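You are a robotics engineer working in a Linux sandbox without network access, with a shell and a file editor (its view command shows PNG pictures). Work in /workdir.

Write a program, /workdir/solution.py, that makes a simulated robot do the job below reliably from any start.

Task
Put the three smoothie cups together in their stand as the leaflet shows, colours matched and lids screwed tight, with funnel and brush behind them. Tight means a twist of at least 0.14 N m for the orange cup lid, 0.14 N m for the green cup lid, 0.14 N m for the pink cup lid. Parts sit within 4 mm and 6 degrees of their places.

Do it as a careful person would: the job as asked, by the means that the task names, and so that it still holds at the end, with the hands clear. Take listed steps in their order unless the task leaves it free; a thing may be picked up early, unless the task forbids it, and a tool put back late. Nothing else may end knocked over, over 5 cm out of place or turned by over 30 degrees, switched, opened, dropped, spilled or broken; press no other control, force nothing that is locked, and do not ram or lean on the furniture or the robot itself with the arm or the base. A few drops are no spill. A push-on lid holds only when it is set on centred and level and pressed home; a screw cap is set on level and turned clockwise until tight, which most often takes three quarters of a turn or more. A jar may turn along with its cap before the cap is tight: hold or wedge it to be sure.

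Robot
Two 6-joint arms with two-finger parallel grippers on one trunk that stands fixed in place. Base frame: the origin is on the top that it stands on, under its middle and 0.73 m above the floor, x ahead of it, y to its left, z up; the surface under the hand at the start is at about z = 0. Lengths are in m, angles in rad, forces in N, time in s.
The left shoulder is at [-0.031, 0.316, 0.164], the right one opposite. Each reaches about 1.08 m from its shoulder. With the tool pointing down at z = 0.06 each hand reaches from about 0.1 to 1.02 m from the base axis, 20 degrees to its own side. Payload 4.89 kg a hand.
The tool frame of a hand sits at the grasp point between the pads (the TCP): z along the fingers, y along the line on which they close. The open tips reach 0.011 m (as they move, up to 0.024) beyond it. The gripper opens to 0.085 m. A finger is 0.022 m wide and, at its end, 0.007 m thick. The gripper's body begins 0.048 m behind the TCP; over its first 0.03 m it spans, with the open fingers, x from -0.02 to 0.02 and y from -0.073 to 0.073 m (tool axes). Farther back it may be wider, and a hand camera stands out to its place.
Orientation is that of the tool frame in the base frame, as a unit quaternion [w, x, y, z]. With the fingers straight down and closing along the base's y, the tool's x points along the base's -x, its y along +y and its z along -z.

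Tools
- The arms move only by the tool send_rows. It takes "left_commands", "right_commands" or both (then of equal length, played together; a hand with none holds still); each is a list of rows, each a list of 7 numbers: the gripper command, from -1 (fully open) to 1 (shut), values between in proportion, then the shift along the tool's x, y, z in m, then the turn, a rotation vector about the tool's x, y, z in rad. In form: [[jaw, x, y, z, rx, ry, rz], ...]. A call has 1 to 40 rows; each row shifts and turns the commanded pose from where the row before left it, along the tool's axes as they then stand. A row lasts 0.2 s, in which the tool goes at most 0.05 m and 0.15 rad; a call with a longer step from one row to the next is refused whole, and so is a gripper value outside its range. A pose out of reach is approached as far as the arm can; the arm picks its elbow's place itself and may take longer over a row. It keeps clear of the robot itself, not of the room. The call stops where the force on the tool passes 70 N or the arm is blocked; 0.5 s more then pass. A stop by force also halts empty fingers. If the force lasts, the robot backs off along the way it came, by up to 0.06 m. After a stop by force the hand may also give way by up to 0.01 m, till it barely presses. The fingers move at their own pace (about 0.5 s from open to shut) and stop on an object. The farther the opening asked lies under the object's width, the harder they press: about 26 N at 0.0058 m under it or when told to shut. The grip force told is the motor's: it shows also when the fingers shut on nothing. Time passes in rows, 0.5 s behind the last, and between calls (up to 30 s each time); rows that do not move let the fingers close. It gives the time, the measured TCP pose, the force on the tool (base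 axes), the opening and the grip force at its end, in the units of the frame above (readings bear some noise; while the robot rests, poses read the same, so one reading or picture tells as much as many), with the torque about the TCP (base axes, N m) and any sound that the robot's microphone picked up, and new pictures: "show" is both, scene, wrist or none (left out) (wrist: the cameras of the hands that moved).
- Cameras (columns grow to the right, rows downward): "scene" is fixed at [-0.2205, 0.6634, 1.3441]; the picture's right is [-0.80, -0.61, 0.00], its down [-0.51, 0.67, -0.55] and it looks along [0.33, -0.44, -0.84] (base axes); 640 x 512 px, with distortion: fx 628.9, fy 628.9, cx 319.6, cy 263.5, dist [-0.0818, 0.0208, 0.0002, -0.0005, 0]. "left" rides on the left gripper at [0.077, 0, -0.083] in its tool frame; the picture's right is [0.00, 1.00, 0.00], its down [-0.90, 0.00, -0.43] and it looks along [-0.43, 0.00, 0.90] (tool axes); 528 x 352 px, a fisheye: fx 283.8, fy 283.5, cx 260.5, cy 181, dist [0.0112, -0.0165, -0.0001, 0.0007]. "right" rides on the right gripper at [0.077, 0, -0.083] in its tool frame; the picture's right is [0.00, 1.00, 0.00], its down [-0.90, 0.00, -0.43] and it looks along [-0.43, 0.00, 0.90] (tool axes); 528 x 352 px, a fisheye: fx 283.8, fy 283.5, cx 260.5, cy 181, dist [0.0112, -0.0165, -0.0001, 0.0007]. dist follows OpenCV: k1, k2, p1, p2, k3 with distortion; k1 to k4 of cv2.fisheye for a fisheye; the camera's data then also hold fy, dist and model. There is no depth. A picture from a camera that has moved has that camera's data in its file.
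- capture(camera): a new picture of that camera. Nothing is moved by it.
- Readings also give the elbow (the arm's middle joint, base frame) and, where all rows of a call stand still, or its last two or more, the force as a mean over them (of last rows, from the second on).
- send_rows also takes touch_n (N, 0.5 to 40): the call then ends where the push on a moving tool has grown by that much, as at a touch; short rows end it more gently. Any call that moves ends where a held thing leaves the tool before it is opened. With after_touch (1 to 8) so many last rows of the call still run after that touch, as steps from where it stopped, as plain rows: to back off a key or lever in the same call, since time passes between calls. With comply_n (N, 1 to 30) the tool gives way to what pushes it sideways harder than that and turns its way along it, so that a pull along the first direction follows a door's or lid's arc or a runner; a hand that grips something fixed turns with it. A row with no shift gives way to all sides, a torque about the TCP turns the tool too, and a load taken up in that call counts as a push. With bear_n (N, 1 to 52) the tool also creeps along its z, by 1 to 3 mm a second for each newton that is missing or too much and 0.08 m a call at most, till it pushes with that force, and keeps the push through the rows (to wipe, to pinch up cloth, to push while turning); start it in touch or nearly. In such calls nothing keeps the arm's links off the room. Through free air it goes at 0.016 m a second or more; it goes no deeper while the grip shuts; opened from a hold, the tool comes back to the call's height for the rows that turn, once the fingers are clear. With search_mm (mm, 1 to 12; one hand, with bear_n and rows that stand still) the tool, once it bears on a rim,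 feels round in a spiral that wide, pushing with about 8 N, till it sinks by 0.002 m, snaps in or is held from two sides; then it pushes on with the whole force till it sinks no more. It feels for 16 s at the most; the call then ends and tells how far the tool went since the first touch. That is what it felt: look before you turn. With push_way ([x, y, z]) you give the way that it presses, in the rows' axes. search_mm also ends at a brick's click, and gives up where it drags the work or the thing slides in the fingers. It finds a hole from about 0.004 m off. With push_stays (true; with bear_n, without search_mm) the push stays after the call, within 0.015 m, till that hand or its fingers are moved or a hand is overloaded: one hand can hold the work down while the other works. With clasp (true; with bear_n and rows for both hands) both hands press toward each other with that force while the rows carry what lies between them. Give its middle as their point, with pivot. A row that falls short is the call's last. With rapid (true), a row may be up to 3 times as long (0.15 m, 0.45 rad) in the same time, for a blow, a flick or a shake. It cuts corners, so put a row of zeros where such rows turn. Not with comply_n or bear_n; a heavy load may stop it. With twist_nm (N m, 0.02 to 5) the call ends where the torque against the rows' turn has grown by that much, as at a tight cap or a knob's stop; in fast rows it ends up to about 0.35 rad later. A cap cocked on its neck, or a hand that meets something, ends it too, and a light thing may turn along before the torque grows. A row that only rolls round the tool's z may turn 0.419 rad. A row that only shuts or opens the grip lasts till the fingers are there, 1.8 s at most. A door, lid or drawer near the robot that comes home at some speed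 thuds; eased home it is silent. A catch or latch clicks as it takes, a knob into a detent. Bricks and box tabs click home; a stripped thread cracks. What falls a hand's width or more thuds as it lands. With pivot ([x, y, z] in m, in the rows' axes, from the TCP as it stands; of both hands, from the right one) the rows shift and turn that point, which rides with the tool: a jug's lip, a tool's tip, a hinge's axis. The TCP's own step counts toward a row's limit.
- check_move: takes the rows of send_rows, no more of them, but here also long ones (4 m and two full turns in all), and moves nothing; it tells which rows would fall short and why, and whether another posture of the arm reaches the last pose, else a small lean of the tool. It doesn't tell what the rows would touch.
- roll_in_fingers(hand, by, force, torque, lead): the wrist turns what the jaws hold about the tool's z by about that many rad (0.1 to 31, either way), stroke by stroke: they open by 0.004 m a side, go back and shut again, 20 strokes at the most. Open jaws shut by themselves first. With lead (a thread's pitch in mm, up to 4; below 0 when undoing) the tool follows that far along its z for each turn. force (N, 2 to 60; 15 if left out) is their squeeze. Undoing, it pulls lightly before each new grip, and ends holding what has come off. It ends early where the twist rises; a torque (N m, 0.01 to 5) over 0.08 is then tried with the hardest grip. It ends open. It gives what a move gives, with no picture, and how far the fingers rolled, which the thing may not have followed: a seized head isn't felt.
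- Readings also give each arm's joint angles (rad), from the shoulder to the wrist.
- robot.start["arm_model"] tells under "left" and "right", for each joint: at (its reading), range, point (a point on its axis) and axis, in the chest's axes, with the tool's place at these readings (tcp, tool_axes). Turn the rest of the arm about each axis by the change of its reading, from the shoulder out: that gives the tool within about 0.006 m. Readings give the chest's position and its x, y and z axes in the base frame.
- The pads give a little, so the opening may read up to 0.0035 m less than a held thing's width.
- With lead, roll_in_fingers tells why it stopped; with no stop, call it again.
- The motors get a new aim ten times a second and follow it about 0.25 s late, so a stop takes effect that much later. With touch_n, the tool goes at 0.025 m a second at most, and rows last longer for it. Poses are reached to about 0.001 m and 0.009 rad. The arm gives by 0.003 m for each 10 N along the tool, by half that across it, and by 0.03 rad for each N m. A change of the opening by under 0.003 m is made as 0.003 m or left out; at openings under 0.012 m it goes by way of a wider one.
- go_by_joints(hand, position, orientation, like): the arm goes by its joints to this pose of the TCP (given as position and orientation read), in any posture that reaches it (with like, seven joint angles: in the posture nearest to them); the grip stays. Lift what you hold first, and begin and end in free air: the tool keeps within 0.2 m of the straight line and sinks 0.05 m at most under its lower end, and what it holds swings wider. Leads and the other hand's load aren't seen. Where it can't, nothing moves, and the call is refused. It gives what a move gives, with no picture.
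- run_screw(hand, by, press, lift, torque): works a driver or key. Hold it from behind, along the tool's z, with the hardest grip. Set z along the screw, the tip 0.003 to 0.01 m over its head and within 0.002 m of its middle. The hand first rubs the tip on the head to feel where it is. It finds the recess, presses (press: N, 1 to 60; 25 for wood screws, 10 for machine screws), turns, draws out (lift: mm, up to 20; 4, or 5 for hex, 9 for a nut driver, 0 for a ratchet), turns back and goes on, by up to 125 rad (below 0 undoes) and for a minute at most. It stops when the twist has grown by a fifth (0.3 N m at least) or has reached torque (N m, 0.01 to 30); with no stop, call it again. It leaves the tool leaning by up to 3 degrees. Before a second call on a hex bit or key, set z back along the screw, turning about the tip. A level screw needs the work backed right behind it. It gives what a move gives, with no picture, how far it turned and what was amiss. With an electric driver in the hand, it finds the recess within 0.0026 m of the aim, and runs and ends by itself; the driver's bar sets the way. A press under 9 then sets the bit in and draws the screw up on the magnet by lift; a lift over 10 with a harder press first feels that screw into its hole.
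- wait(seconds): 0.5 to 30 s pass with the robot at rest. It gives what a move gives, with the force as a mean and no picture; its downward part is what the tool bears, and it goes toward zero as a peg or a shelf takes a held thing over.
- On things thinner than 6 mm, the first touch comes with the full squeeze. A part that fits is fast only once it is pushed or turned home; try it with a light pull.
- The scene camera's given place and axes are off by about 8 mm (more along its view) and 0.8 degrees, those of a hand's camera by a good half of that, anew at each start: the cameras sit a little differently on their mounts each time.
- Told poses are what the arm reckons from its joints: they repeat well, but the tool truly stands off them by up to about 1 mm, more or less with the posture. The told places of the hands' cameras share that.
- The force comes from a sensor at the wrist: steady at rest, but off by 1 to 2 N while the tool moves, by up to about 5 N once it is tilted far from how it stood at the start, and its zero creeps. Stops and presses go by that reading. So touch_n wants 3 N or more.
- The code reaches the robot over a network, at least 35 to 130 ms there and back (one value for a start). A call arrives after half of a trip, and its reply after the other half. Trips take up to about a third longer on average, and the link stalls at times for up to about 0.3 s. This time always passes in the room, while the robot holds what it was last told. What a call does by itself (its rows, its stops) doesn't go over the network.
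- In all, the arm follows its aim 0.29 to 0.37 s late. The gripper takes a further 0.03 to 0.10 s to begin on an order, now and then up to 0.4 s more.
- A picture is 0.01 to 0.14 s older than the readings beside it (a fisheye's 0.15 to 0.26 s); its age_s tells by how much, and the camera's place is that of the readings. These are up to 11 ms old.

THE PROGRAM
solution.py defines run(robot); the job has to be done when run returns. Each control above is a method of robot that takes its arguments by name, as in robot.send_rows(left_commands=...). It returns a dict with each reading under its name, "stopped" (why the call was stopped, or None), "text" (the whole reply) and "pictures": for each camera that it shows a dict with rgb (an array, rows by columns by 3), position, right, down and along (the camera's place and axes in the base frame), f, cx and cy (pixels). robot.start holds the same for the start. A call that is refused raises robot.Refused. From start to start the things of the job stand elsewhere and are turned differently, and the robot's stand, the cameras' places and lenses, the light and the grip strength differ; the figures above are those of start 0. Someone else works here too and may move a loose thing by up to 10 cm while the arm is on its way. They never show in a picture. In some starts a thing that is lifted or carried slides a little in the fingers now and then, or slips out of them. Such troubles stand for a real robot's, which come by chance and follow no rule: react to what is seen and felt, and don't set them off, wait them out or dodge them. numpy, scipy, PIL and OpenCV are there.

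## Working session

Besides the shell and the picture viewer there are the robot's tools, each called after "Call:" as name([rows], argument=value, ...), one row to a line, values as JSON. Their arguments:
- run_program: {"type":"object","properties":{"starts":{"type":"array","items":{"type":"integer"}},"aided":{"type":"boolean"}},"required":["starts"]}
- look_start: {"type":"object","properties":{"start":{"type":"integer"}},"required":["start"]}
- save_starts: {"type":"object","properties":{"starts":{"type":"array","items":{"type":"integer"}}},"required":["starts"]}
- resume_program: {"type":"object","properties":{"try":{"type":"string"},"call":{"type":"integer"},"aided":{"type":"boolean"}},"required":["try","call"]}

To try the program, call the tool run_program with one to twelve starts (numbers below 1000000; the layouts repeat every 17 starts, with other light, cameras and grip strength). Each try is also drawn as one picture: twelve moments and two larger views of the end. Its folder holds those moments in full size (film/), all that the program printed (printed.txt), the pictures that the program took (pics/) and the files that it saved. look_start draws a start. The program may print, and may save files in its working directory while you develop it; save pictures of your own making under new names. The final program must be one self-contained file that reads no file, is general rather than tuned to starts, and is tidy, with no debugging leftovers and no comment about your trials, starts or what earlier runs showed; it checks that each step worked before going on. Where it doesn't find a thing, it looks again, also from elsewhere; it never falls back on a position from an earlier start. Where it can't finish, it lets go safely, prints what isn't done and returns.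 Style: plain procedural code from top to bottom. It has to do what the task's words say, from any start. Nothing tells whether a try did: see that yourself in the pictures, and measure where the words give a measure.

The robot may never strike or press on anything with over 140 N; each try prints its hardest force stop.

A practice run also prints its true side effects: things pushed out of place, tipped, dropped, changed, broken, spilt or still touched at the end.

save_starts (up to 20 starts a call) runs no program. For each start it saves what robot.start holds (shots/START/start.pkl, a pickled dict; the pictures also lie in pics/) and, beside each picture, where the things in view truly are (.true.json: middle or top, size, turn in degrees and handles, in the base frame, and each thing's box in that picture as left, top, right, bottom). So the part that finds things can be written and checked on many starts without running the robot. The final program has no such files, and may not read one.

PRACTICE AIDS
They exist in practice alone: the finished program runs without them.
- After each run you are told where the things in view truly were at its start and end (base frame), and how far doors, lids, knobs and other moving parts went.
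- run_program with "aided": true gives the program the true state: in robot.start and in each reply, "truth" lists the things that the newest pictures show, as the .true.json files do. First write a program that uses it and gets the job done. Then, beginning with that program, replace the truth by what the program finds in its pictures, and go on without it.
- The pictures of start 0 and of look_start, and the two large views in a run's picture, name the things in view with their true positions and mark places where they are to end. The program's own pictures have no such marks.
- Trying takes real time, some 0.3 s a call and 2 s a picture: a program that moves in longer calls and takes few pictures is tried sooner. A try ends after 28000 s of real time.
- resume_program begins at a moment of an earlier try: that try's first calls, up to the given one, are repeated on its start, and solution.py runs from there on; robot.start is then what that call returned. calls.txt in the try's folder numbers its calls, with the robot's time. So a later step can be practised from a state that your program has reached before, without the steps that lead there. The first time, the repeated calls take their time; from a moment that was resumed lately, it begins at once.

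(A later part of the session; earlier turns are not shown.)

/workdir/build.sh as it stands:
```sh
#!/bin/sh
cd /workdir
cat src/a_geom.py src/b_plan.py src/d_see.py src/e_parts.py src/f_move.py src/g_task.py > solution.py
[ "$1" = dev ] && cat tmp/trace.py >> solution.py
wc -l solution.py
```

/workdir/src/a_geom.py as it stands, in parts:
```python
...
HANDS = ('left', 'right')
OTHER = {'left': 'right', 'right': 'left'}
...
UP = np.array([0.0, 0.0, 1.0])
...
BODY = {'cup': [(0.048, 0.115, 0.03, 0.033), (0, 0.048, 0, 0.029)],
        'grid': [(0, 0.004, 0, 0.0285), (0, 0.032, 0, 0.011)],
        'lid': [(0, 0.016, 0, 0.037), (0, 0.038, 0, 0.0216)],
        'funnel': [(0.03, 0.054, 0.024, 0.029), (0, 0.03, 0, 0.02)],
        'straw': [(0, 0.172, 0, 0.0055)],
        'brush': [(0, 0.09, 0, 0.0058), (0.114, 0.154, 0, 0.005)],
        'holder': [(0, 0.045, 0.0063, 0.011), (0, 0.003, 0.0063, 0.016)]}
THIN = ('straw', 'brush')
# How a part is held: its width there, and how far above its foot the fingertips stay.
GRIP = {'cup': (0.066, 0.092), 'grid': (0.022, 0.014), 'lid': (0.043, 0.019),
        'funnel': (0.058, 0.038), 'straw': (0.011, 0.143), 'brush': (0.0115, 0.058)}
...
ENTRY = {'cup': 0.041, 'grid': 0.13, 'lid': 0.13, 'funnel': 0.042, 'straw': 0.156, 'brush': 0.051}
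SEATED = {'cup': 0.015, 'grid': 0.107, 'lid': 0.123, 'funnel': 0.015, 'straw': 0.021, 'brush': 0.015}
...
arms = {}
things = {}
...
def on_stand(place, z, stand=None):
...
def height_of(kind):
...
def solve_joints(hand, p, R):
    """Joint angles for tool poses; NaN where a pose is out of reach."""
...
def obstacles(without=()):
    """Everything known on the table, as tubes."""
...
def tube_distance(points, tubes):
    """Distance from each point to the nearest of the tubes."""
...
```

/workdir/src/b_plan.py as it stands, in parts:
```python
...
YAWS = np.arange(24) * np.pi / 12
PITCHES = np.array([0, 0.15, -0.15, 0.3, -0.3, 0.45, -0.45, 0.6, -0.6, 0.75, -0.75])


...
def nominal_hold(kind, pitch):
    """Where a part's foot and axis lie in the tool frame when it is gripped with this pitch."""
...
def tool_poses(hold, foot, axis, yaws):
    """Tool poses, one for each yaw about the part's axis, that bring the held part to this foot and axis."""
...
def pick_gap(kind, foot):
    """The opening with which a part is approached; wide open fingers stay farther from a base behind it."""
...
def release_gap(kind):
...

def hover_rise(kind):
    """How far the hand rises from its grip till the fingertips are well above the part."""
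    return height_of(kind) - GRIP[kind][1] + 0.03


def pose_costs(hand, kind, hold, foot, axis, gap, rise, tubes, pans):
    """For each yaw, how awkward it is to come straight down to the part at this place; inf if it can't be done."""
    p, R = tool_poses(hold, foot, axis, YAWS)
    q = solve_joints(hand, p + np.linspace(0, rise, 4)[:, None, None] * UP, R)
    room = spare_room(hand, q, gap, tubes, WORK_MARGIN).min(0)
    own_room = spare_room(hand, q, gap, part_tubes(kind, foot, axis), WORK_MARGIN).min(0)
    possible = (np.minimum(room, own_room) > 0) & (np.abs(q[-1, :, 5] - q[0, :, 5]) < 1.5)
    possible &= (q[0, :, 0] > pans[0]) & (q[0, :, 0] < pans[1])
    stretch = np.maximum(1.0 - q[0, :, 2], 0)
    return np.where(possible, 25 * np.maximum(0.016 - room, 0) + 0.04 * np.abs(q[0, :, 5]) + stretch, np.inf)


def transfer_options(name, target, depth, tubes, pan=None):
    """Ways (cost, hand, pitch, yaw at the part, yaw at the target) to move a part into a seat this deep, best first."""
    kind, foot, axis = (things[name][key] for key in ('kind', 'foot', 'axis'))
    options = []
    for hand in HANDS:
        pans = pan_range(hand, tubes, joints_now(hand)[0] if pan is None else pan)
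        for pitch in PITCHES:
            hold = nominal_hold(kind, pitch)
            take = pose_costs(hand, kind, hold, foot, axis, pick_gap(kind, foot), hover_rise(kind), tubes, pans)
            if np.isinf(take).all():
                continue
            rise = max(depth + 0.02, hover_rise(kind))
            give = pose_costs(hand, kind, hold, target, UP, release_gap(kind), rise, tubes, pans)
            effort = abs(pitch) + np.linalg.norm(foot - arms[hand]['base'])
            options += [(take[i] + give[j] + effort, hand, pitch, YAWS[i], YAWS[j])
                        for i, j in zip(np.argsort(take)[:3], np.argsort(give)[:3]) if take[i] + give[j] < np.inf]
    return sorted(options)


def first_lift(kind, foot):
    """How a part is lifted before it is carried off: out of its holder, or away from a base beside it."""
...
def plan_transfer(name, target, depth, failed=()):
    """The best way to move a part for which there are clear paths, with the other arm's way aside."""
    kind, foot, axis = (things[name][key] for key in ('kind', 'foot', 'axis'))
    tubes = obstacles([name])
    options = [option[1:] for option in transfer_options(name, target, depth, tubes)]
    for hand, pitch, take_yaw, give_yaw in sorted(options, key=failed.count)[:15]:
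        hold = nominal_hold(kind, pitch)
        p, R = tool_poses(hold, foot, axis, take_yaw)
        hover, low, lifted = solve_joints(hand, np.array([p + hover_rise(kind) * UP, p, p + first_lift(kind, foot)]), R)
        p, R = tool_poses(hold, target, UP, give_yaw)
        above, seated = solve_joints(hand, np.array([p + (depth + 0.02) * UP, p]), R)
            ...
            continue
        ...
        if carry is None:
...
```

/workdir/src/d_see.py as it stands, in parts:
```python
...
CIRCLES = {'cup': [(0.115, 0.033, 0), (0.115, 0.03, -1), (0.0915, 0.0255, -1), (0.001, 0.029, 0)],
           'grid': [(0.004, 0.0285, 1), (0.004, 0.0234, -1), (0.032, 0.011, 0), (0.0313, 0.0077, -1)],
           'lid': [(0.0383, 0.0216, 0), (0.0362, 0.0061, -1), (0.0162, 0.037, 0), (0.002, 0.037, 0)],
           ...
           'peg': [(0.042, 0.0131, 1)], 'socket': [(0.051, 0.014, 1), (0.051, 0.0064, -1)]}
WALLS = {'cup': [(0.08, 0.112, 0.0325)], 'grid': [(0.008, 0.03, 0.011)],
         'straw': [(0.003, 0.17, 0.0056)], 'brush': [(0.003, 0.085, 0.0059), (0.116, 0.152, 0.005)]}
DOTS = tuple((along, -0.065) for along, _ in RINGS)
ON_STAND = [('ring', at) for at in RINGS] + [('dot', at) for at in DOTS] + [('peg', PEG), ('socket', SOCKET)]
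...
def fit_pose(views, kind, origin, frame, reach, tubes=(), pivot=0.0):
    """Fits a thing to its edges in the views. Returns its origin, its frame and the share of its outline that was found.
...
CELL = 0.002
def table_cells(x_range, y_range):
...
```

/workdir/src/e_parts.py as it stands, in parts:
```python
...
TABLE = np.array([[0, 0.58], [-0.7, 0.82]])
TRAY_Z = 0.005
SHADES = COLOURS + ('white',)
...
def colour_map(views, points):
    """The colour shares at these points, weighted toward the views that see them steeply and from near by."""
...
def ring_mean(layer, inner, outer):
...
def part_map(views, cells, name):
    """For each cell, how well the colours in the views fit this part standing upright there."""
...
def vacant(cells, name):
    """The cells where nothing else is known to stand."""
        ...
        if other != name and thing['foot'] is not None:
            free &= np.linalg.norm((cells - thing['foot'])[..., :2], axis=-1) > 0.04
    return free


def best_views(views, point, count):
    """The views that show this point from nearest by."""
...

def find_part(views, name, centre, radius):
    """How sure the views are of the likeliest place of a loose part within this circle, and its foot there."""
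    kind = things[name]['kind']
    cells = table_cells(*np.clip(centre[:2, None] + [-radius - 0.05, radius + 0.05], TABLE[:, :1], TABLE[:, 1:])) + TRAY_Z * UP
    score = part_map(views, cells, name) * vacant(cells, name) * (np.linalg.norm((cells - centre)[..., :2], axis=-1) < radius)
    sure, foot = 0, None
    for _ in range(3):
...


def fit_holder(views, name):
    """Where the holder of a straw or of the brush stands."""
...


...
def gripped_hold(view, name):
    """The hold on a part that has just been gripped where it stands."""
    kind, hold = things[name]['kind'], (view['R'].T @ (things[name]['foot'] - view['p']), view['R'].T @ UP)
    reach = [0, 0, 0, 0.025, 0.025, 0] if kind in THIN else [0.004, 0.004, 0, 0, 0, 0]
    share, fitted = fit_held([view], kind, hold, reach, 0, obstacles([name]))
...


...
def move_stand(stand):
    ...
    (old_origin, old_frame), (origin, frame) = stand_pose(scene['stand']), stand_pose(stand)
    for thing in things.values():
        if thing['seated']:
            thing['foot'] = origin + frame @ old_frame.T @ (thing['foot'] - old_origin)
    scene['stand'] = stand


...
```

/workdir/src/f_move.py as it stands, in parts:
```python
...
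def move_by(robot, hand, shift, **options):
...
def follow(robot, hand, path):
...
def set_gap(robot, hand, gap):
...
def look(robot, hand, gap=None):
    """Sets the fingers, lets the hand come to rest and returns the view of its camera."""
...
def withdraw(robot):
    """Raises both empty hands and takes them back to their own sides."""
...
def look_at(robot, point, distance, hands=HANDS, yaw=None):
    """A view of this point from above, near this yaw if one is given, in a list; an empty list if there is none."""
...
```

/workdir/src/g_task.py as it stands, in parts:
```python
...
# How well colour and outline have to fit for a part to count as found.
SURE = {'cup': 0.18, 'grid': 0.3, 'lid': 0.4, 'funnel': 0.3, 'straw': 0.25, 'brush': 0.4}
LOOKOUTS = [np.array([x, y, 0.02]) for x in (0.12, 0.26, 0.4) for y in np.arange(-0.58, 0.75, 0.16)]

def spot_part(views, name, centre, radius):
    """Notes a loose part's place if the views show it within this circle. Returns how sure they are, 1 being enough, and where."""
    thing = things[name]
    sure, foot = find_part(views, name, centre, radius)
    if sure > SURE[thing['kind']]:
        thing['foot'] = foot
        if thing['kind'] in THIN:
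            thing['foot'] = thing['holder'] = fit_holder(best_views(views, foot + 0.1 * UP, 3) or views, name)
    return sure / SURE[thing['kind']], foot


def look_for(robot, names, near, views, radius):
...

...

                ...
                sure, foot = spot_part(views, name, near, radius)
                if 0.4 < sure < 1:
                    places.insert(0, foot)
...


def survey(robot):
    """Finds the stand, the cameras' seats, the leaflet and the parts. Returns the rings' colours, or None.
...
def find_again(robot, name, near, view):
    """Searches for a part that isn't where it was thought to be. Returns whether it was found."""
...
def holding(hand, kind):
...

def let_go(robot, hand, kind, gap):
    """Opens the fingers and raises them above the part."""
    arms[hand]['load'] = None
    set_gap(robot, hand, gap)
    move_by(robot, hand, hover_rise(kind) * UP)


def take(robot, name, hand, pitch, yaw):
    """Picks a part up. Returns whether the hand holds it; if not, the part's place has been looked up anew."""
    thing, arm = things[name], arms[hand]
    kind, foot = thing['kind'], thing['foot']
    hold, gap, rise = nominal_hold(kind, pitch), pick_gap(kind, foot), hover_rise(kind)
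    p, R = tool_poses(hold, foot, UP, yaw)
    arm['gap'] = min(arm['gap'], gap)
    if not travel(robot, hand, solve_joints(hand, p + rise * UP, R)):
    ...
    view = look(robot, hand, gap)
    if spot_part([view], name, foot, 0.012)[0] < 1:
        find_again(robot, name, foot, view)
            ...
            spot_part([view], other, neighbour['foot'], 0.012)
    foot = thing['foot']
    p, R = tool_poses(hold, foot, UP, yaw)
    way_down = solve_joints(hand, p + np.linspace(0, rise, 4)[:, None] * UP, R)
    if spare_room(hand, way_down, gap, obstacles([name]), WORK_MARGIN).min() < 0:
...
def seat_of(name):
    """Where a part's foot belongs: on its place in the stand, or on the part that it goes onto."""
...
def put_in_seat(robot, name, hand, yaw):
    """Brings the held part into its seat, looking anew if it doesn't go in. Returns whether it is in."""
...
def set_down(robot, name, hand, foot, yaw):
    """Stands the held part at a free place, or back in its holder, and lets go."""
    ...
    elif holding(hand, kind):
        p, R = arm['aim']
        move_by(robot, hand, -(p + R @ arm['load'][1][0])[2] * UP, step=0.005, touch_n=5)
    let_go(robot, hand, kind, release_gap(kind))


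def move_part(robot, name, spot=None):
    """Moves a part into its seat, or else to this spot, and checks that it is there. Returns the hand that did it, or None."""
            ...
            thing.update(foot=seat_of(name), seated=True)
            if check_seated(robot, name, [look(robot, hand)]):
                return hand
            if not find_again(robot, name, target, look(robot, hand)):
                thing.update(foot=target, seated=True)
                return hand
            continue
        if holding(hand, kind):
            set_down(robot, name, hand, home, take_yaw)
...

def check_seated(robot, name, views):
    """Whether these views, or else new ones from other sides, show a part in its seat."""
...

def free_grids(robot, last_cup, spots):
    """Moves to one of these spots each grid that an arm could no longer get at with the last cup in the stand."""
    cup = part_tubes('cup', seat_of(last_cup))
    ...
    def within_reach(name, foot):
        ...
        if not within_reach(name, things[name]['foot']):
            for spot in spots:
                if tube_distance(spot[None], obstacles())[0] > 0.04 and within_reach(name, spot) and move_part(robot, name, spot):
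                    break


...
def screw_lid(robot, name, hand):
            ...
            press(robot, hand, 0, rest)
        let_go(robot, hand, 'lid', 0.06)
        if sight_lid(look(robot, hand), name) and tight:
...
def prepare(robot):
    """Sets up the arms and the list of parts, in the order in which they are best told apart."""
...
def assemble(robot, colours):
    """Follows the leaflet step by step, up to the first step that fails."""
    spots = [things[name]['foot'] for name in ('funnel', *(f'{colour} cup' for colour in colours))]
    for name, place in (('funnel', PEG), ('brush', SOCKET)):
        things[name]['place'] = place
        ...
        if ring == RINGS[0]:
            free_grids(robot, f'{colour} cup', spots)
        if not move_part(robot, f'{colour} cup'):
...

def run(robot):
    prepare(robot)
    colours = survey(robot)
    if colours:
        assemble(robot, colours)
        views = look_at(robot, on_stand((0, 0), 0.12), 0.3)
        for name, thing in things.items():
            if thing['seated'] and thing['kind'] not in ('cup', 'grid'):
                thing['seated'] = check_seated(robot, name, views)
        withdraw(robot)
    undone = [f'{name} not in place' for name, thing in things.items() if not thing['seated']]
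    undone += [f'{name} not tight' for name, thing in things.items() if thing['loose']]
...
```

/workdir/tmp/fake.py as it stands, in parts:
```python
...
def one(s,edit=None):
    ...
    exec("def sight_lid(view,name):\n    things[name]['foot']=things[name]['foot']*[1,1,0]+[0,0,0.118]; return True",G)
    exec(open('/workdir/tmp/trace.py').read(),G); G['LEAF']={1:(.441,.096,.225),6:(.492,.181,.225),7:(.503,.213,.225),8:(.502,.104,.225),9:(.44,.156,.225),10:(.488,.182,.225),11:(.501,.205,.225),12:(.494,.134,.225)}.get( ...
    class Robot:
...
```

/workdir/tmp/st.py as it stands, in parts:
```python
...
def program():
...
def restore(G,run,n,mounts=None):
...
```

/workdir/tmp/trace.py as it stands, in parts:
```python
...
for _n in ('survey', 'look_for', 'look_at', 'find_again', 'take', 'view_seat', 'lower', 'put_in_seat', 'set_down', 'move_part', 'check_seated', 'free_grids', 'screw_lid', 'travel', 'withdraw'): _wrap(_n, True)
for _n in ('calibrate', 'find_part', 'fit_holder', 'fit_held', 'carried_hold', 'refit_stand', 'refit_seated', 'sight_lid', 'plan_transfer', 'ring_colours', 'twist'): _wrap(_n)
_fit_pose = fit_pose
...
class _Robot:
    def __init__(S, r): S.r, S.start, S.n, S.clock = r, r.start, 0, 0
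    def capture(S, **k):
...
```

View /workdir/tmp/br.png

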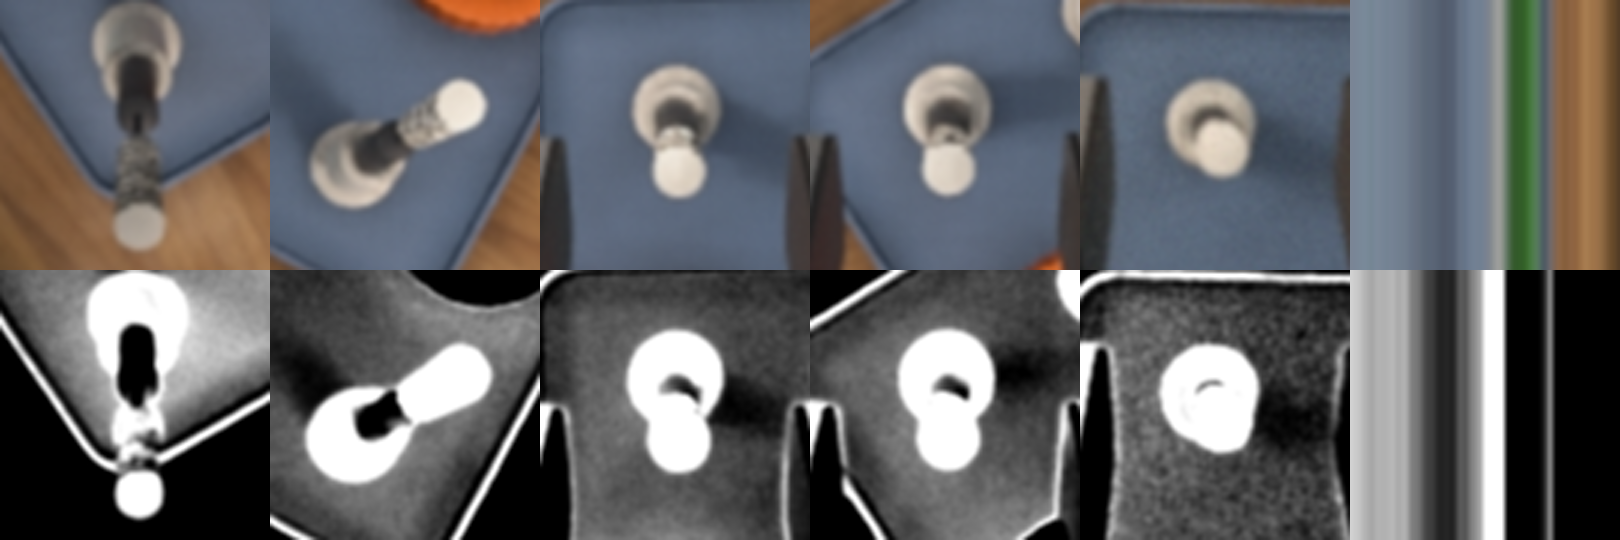

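```bash
cd /workdir && python - <<'E'
def edit(p,*pairs):
    s=open(p).read()
    for a,b in pairs:
        assert s.count(a)==1,(p,a,s.count(a))
        s=s.replace(a,b)
    open(p,'w').write(s)
edit('src/a_geom.py',
("""THIN = ('straw', 'brush')
""","""BODY['lying cup'] = BODY['cup']
THIN = ('straw', 'brush')
"""))
edit('src/d_see.py',
("""           'grid': [(0.004, 0.0285, 1)""","""           'lying cup': [(0.115, 0.033, 0), (0.075, 0.0335, 0), (0.051, 0.0335, 0), (0.012, 0.0292, 0), (0.001, 0.029, 0)],
           'grid': [(0.004, 0.0285, 1)"""),
("""WALLS = {'cup': [(0.08, 0.112, 0.0325)], 'grid': [(0.008, 0.03, 0.011)],
""","""WALLS = {'cup': [(0.08, 0.112, 0.0325)], 'grid': [(0.008, 0.03, 0.011)],
         'lying cup': [(0.08, 0.112, 0.0325), (0.053, 0.073, 0.0335), (0.003, 0.04, 0.0297)],
"""))
edit('src/b_plan.py',
("""PITCHES = np.array([0, 0.15, -0.15, 0.3, -0.3, 0.45, -0.45, 0.6, -0.6, 0.75, -0.75])
""","""# How far the fingers may lean from a part's axis, when it stands and when it lies.
PITCHES = (0, 0.15, -0.15, 0.3, -0.3, 0.45, -0.45, 0.6, -0.6, 0.75, -0.75)
LYING_PITCHES = (0.75, -0.75, 1.0, -1.0, 1.25, -1.25, 1.5, -1.5)
"""),
('''def hover_rise(kind):
    """How far the hand rises from its grip till the fingertips are well above the part."""
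    return height_of(kind) - GRIP[kind][1] + 0.03
''','''def lying(axis):
    return axis[2] < 0.5


def hover_rise(kind, axis=UP):
    """How far the hand rises from its grip till the fingertips are well above the part."""
    return 0.09 if lying(axis) else height_of(kind) - GRIP[kind][1] + 0.03
'''),
("""    possible &= (q[0, :, 0] > pans[0]) & (q[0, :, 0] < pans[1])
""","""    possible &= (q[0, :, 0] > pans[0]) & (q[0, :, 0] < pans[1]) & (np.abs(R[:, 2, 1]) < 0.14)
"""),
("for pitch in PITCHES:","for pitch in LYING_PITCHES if lying(axis) else PITCHES:"),
("pick_gap(kind, foot), hover_rise(kind), tubes","pick_gap(kind, foot), hover_rise(kind, axis), tubes"),
("sorted(options, key=failed.count)[:15]","sorted(options, key=lambda way: failed.count(way[:3]))[:15]"),
("""        hover, low, lifted = solve_joints(hand, np.array([p + hover_rise(kind) * UP, p, p + first_lift(kind, foot)]), R)
""","""        hover, low, lifted = solve_joints(hand, p + [hover_rise(kind, axis) * UP, 0 * UP, first_lift(kind, foot)], R)
"""))
edit('src/e_parts.py',
('''def find_part(views, name, centre, radius):
    """How sure the views are of the likeliest place of a loose part within this circle, and its foot there."""
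    kind = things[name]['kind']
    cells = table_cells(*np.clip(centre[:2, None] + [-radius - 0.05, radius + 0.05], TABLE[:, :1], TABLE[:, 1:])) + TRAY_Z * UP
    score = part_map(views, cells, name) * vacant(cells, name) * (np.linalg.norm((cells - centre)[..., :2], axis=-1) < radius)
''','''def cells_round(centre, radius):
    return table_cells(*np.clip(centre[:2, None] + [-radius, radius], TABLE[:, :1], TABLE[:, 1:]))


def level_distance(a, b):
    return np.linalg.norm((a - b)[..., :2], axis=-1)


def find_part(views, name, centre, radius):
    """How sure the views are of the likeliest place of a standing part within this circle, and its foot there."""
    kind = things[name]['kind']
    cells = cells_round(centre, radius + 0.05) + TRAY_Z * UP
    score = part_map(views, cells, name) * vacant(cells, name) * (level_distance(cells, centre) < radius)
'''),
("""            free &= np.linalg.norm((cells - thing['foot'])[..., :2], axis=-1) > 0.04
""","""            free &= level_distance(cells, thing['foot']) > 0.04
"""),
('''def fit_holder(views, name):''','''def find_lying_cup(views, name, centre, radius):
    """How sure the views are of a cup that lies on its side with its foot within this circle, its foot and its axis."""
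    cells = cells_round(centre, radius + 0.13) + 0.035 * UP
    layer = colour_map(views, cells)[..., SHADES.index(things[name]['colour'])]
    score = ring_mean(layer, 0, 0.05) * vacant(cells, name)
    best = 0, None, UP
    for _ in range(2):
        around = level_distance(cells, cells.reshape(-1, 3)[score.argmax()]) < 0.08
        patch = cells[around & (layer > 0.5)]
        near = best_views(views, patch.mean(0), 3) if len(patch) * CELL ** 2 > 0.003 else []
        for end in (-1, 1) if near else ():
            axis = end * np.linalg.eigh(np.cov(patch.T))[1][:, -1]
            frame = np.column_stack([UP, np.cross(axis, UP), axis])
            foot, frame, share = fit_pose(near, 'lying cup', patch.mean(0) - 0.0575 * axis, frame,
                                          [0.003, 0.008, 0.014, 0.25, 0, 0], obstacles([name]), 0.0575)
            if share > best[0] and level_distance(foot, centre) < radius:
                best = share, foot, frame[:, 2]
        score[around] = 0
    return best


def fit_holder(views, name):'''),
("""    kind, hold = things[name]['kind'], (view['R'].T @ (things[name]['foot'] - view['p']), view['R'].T @ UP)
""","""    kind, foot, axis = (things[name][key] for key in ('kind', 'foot', 'axis'))
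    hold = view['R'].T @ (foot - view['p']), view['R'].T @ axis
"""))
E
cat > tmp/t_ly1.py <<'E'
import sys,time; sys.path.insert(0,'/workdir/tmp')
import st, numpy as np, cv2
G=st.program()
for n in list(range(36,56)):
    v=st.restore(G,'020_start53',n); G['things']['orange cup']['foot']=None; t0=time.time()
    c=np.array([0.39,0.21,0]); s,f,a=G['find_lying_cup']([v],'orange cup',c,0.22); t1=time.time()-t0
    u=G['find_part']([v],'orange cup',c,0.22)[0]
    print(n,'%.2f'%s,None if f is None else ((f+0.0575*a).round(4),np.degrees(np.arctan2(a[1],a[0])).round(1)),'upright %.2f'%u,'%.1fs'%t1,G['camera_of'](v)[0].round(2))
E
python tmp/t_ly1.py
```

```text
36 0.43 (array([0.4284, 0.2931, 0.031 ]), np.float64(165.7)) upright 0.41 1.3s [0.31 0.3  0.25]
37 0.35 (array([0.4334, 0.2983, 0.0372]), np.float64(6.0)) upright 0.40 1.1s [0.31 0.3  0.2 ]
38 0.86 (array([0.3924, 0.2096, 0.0366]), np.float64(44.0)) upright 0.08 0.4s [0.18 0.22 0.46]
39 0.69 (array([0.3926, 0.2102, 0.0361]), np.float64(44.2)) upright 0.08 1.0s [0.29 0.23 0.31]
40 0.00 None upright 0.04 0.1s [0.18 0.22 0.31]
41 0.81 (array([0.3933, 0.2103, 0.0355]), np.float64(44.3)) upright 0.12 1.0s [0.33 0.26 0.33]
42 0.71 (array([0.3927, 0.2105, 0.0345]), np.float64(45.1)) upright 0.13 1.1s [0.35 0.12 0.33]
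43 0.00 None upright 0.00 0.1s [0.16 0.31 0.33]
44 0.76 (array([0.3936, 0.2062, 0.0312]), np.float64(43.6)) upright 0.05 0.7s [0.33 0.4  0.33]
45 0.00 None upright 0.00 0.1s [ 0.21 -0.16  0.33]
46 0.00 None upright 0.00 0.1s [ 0.09 -0.17  0.33]
47 0.42 (array([0.3663, 0.1816, 0.0325]), np.float64(-123.8)) upright 0.04 0.2s [ 0.34 -0.14  0.33]
48 0.78 (array([0.3936, 0.2101, 0.0367]), np.float64(44.2)) upright 0.03 0.4s [0.26 0.54 0.34]
49 0.00 None upright 0.00 0.1s [0.12 0.54 0.34]
50 0.87 (array([0.3941, 0.2092, 0.0349]), np.float64(43.6)) upright 0.03 0.4s [0.32 0.52 0.33]
51 0.00 None upright 0.01 0.1s [ 0.19 -0.28  0.33]
52 0.00 None upright 0.00 0.1s [ 0.06 -0.3   0.33]
53 0.56 (array([0.3992, 0.2055, 0.0374]), np.float64(36.9)) upright 0.02 0.4s [ 0.33 -0.28  0.33]
54 0.00 None upright 0.00 0.1s [0.2  0.65 0.33]
55 0.00 None upright 0.00 0.1s [0.1  0.62 0.33]
```

```bash
cd /workdir && cat > tmp/ed.py <<'E'
def edit(p,*pairs):
    s=open(p).read()
    for a,b in pairs:
        assert s.count(a)==1,(p,a,s.count(a))
        s=s.replace(a,b)
    open(p,'w').write(s)
E
python - <<'E'
import sys; sys.path.insert(0,'/workdir/tmp')
from ed import edit
edit('src/g_task.py',
("""SURE = {'cup': 0.18, 'grid': 0.3, 'lid': 0.4, 'funnel': 0.3, 'straw': 0.25, 'brush': 0.4}""",
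 """SURE = {'cup': 0.18, 'grid': 0.3, 'lid': 0.4, 'funnel': 0.3, 'straw': 0.25, 'brush': 0.28, 'lying cup': 0.62}"""),
('''def spot_part(views, name, centre, radius):
    """Notes a loose part's place if the views show it within this circle. Returns how sure they are, 1 being enough, and where."""
    thing = things[name]
    sure, foot = find_part(views, name, centre, radius)
    if sure > SURE[thing['kind']]:
        thing['foot'] = foot
        if thing['kind'] in THIN:
            thing['foot'] = thing['holder'] = fit_holder(best_views(views, foot + 0.1 * UP, 3) or views, name)
    return sure / SURE[thing['kind']], foot
''','''def spot_part(views, name, centre, radius, enough=1.0):
    """Notes a loose part's place if the views show it within this circle. Returns how sure they are, and where."""
    thing = things[name]
    fit, foot = find_part(views, name, centre, radius)
    sure, axis = fit / SURE[thing['kind']], UP
    if thing['kind'] == 'cup' and sure < 1:
        fit, *pose = find_lying_cup(views, name, centre, radius)
        if fit / SURE['lying cup'] > sure:
            sure, (foot, axis) = fit / SURE['lying cup'], pose
    if sure >= enough:
        thing.update(foot=foot, axis=axis)
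        if thing['kind'] in THIN:
            thing['foot'] = thing['holder'] = fit_holder(best_views(views, foot + 0.1 * UP, 3) or views, name)
    return sure, foot


def still_there(view, name):
    """Refines the place of a loose part. Returns whether the view shows it where it was."""
    return spot_part([view], name, things[name]['foot'], 0.012, enough=0.75)[0] >= 0.75
'''),
("if 0.4 < sure < 1:","if 0.55 < sure < 1:"),
("""    kind, foot = thing['kind'], thing['foot']
    hold, gap, rise = nominal_hold(kind, pitch), pick_gap(kind, foot), hover_rise(kind)
    p, R = tool_poses(hold, foot, UP, yaw)
""","""    kind, foot = thing['kind'], thing['foot']
    hold, gap, rise = nominal_hold(kind, pitch), pick_gap(kind, foot), hover_rise(kind, thing['axis'])
    p, R = tool_poses(hold, foot, thing['axis'], yaw)
"""),
("    if spot_part([view], name, foot, 0.012)[0] < 1:","    if not still_there(view, name):"),
("""    foot = thing['foot']
    p, R = tool_poses(hold, foot, UP, yaw)
""","""    foot = thing['foot']
    p, R = tool_poses(hold, foot, thing['axis'], yaw)
"""),
("""    let_go(robot, hand, kind, gap)
    find_again(robot, name, foot, look(robot, hand))""","""    let_go(robot, hand, gap, rise)
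    find_again(robot, name, foot, look(robot, hand))"""),
('''def let_go(robot, hand, kind, gap):
    """Opens the fingers and raises them above the part."""
    arms[hand]['load'] = None
    set_gap(robot, hand, gap)
    move_by(robot, hand, hover_rise(kind) * UP)
''','''def let_go(robot, hand, gap, rise):
    arms[hand]['load'] = None
    set_gap(robot, hand, gap)
    move_by(robot, hand, rise * UP)


def release(robot, hand):
    """Opens the fingers just enough to free the held part, and raises them above it."""
    kind = arms[hand]['load'][0]
    let_go(robot, hand, release_gap(kind), hover_rise(kind))


def lower_to_touch(robot, hand):
    """Lowers the held part straight down until it rests on something."""
    p, R = arms[hand]['aim']
    move_by(robot, hand, -(p + R @ arms[hand]['load'][1][0])[2] * UP, step=0.005, touch_n=5)
'''),
("""        p, R = arm['aim']
        move_by(robot, hand, -(p + R @ arm['load'][1][0])[2] * UP, step=0.005, touch_n=5)
    let_go(robot, hand, kind, release_gap(kind))
""","""        lower_to_touch(robot, hand)
    release(robot, hand)
"""),
("""        let_go(robot, hand, 'lid', 0.06)""","""        let_go(robot, hand, 0.06, hover_rise('lid'))"""),
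)
s=open('src/g_task.py').read()
a=s.index('def move_part('); b=s.index('def check_seated(')
s=s[:a]+'''def pick_up(robot, name, target, depth, failed):
    """Takes a part in a way that also suits its target, preferring ways that haven't failed. Returns that way, or None."""
    before = things[name]['foot']
    way, aside = plan_transfer(name, target, depth, failed)
    if way is None:
        withdraw(robot)
        way, aside = plan_transfer(name, target, depth, failed)
    if way is None:
        return None
    follow(robot, OTHER[way[0]], aside)
    if take(robot, name, *way[:3]):
        return way
    if things[name]['foot'] is not None and np.linalg.norm(things[name]['foot'] - before) < 0.003:
        failed.append(way[:3])
    return None


def free_spots(name):
    """Level places where a part can be stood: those that the cups and the funnel have left."""
    spots = [thing['home'] for thing in things.values() if thing['kind'] in ('cup', 'funnel')]
    return [spot for spot in spots if tube_distance(spot[None] + 0.01 * UP, obstacles([name]))[0] > 0.04]


def shift_part(robot, name, spots):
    """Stands a part upright at one of these spots. Returns whether it stands there."""
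    thing, failed = things[name], []
    for spot in spots * 3:
        if thing['foot'] is not None and transfer_options(name, spot, 0, obstacles([name])):
            way = pick_up(robot, name, spot, 0, failed)
            if way:
                set_down(robot, name, way[0], spot, way[3])
                if not find_again(robot, name, spot, look(robot, way[0])):
                    return False
                if level_distance(thing['foot'], spot) < 0.03 and not lying(thing['axis']):
                    return True
    return False


def seat_part(robot, name):
    """Moves a part into its seat and checks that it is there. Returns the hand that did it, or None."""
    thing, failed = things[name], []
    kind = thing['kind']
    for _ in range(7):
        if thing['foot'] is None or lying(thing['axis']) and not shift_part(robot, name, free_spots(name)):
            return None
        start = thing['foot']
        way = pick_up(robot, name, seat_of(name), ENTRY[kind] - SEATED[kind], failed)
        if way is None:
            continue
        hand, _, take_yaw, give_yaw = way
        if put_in_seat(robot, name, hand, give_yaw):
            release(robot, hand)
            thing.update(foot=seat_of(name), seated=True)
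            if check_seated(robot, name, [look(robot, hand)]) or not find_again(robot, name, seat_of(name), look(robot, hand)):
                thing.update(foot=seat_of(name) if thing['foot'] is None else thing['foot'], seated=True)
                return hand
            continue
        if holding(hand, kind):
            set_down(robot, name, hand, start, take_yaw)
            failed.append(way[:3])
        else:
            let_go(robot, hand, pick_gap(kind, start), hover_rise(kind))
        find_again(robot, name, arms[hand]['pose'][0], look(robot, hand))
    return None


'''+s[b:]
s=s.replace('move_part(','seat_part(')
open('src/g_task.py','w').write(s)
edit('src/g_task.py',
('''def free_grids(robot, last_cup, spots):
    """Moves to one of these spots each grid that an arm could no longer get at with the last cup in the stand."""''',
'''def free_grids(robot, last_cup):
    """Moves to a free spot each grid that an arm could no longer get at with the last cup in the stand."""'''),
("""            for spot in spots:
                if tube_distance(spot[None], obstacles())[0] > 0.04 and within_reach(name, spot) and seat_part(robot, name, spot):
                    break
""","""            shift_part(robot, name, [spot for spot in free_spots(name) if within_reach(name, spot)])
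"""),
("""    spots = [things[name]['foot'] for name in ('funnel', *(f'{colour} cup' for colour in colours))]
""","""    for thing in things.values():
        thing['home'] = thing['foot']
"""),
("free_grids(robot, f'{colour} cup', spots)","free_grids(robot, f'{colour} cup')"),
("""def run(robot):
    prepare(robot)
    colours = survey(robot)
    if colours:
        assemble(robot, colours)
        views = look_at(robot, on_stand((0, 0), 0.12), 0.3)
        for name, thing in things.items():
            if thing['seated'] and thing['kind'] not in ('cup', 'grid'):
                thing['seated'] = check_seated(robot, name, views)
        withdraw(robot)
""",'''def inspect(robot):
    """Takes a last look at the parts that show from above."""
    views = look_at(robot, on_stand((0, 0), 0.12), 0.3)
    for name, thing in things.items():
        if thing['seated'] and thing['kind'] not in ('cup', 'grid'):
            thing['seated'] = check_seated(robot, name, views)


def run(robot):
    prepare(robot)
    try:
        colours = survey(robot)
        if colours:
            assemble(robot, colours)
            inspect(robot)
    except robot.Refused as refusal:
        print('A move was refused:', refusal)
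        for hand in HANDS:
            if arms[hand]['load']:
                lower_to_touch(robot, hand)
                release(robot, hand)
    withdraw(robot)
'''))
s=open('tmp/trace.py').read().replace('move_part','seat_part').replace("'set_down', 'seat_part'","'set_down', 'seat_part', 'shift_part'").replace("'calibrate', 'find_part'","'calibrate', 'find_part', 'find_lying_cup'").replace("S.r, S.start, S.n, S.clock = r, r.start, 0, 0","S.r, S.start, S.n, S.clock, S.Refused = r, r.start, 0, 0, getattr(r, 'Refused', KeyError)").replace("'lower', 'put_in_seat', 'seat_part', 'screw_lid'","'lower', 'put_in_seat', 'seat_part', 'shift_part', 'screw_lid'").replace("s.startswith('seat_part')][-1][10:]","s.startswith(('seat_part', 'shift_part'))][-1][10:]")
open('tmp/trace.py','w').write(s)
s=open('tmp/fake.py').read().replace("def fit_holder(","def find_lying_cup(views,name,centre,radius): return 0,None,UP\ndef fit_holder(")
open('tmp/fake.py','w').write(s)
E
export OMP_NUM_THREADS=1; (python tmp/fake.py 0 4 10 > tmp/f1.txt &  python tmp/fake.py 14 15 2 > tmp/f2.txt; wait); cat tmp/f1.txt tmp/f2.txt | cut -c1-400; grep plan_transfer tmp/fake10.txt | cut -c1-150; cat runs/020_start53/calls.txt | sed -n 136,146p | cut -c1-200
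```

```text
0 11s survey views 12 OK t 533 calls 367 views 89  
4 12s survey views 16 OK t 575 calls 398 views 97  
10 11s survey views 12 OK t 541 calls 366 views 88 view_seat@put_in_seat brush 
14 12s survey views 17 OK t 607 calls 418 views 102  
15 18s survey views 15 OK t 575 calls 395 views 96  
2 12s survey views 12 OK t 529 calls 365 views 89  
  plan_transfer funnel [0.2873 0.1166 0.0150] 0.027 () -> ((left,-0.150,5.760,6.021),M)  0.5s
  plan_transfer brush [0.3772 0.1213 0.0150] 0.036 () -> ((right,-0.600,0.000,0.785),M)  0.6s
  plan_transfer pink cup [0.4258 0.0537 0.0150] 0.026 () -> ((left,0,0.524,5.760),M)  0.4s
  plan_transfer green cup [0.3359 0.0490 0.0150] 0.026 () -> ((left,0,0.524,0.000),M)  0.6s
  plan_transfer orange cup [0.2460 0.0443 0.0150] 0.026 () -> ((left,0,0.262,5.498),M)  0.5s
  plan_transfer first grid [0.2460 0.0443 0.1070] 0.023 () -> ((left,0,0.785,5.498),M)  0.4s
  plan_transfer second grid [0.3359 0.0490 0.1070] 0.023 () -> ((right,0.600,1.833,0.785),M)  0.7s
  plan_transfer third grid [0.4258 0.0537 0.1070] 0.023 () -> ((left,-0.150,0.524,5.760),M)  0.6s
  plan_transfer orange lid [0.2460 0.0443 0.1230] 0.007 () -> ((right,-0.150,6.021,1.047),M)  0.7s
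  plan_transfer green lid [0.3359 0.0490 0.1230] 0.007 () -> ((right,0,0.524,0.785),M)  0.6s
  plan_transfer pink lid [0.4258 0.0537 0.1230] 0.007 () -> ((right,0,0.262,0.785),M)  0.6s
  plan_transfer orange straw [0.2460 0.0443 0.0210] 0.135 () -> ((right,0,0.785,1.047),M)  0.6s
  plan_transfer green straw [0.3359 0.0490 0.0210] 0.135 () -> ((right,0,0.262,0.785),M)  0.6s
  plan_transfer pink straw [0.4258 0.0537 0.0210] 0.135 () -> ((right,0,0.524,0.785),M)  0.6s
136 243.3 s send_rows
137 244.8 s send_rows
138 244.9 s capture
139 246.1 s send_rows
140 249.2 s send_rows
141 250.9 s send_rows
142 252.3 s send_rows
143 253.4 s send_rows
144 253.5 s capture
145 255.8 s send_rows
146 256.9 s send_rows
```

```bash
cd /workdir && python - <<'E'
import sys; sys.path.insert(0,'/workdir/tmp')
from ed import edit
edit('src/g_task.py',
("""            if check_seated(robot, name, [look(robot, hand)]) or not find_again(robot, name, seat_of(name), look(robot, hand)):
                thing.update(foot=seat_of(name) if thing['foot'] is None else thing['foot'], seated=True)
                return hand
            continue
""","""            if check_seated(robot, name, [look(robot, hand)]):
                return hand
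            if find_again(robot, name, seat_of(name), look(robot, hand)):
                continue
            thing.update(foot=seat_of(name), seated=True)
            return hand
"""))
E
./build.sh dev
```

```text
1614 solution.py
```

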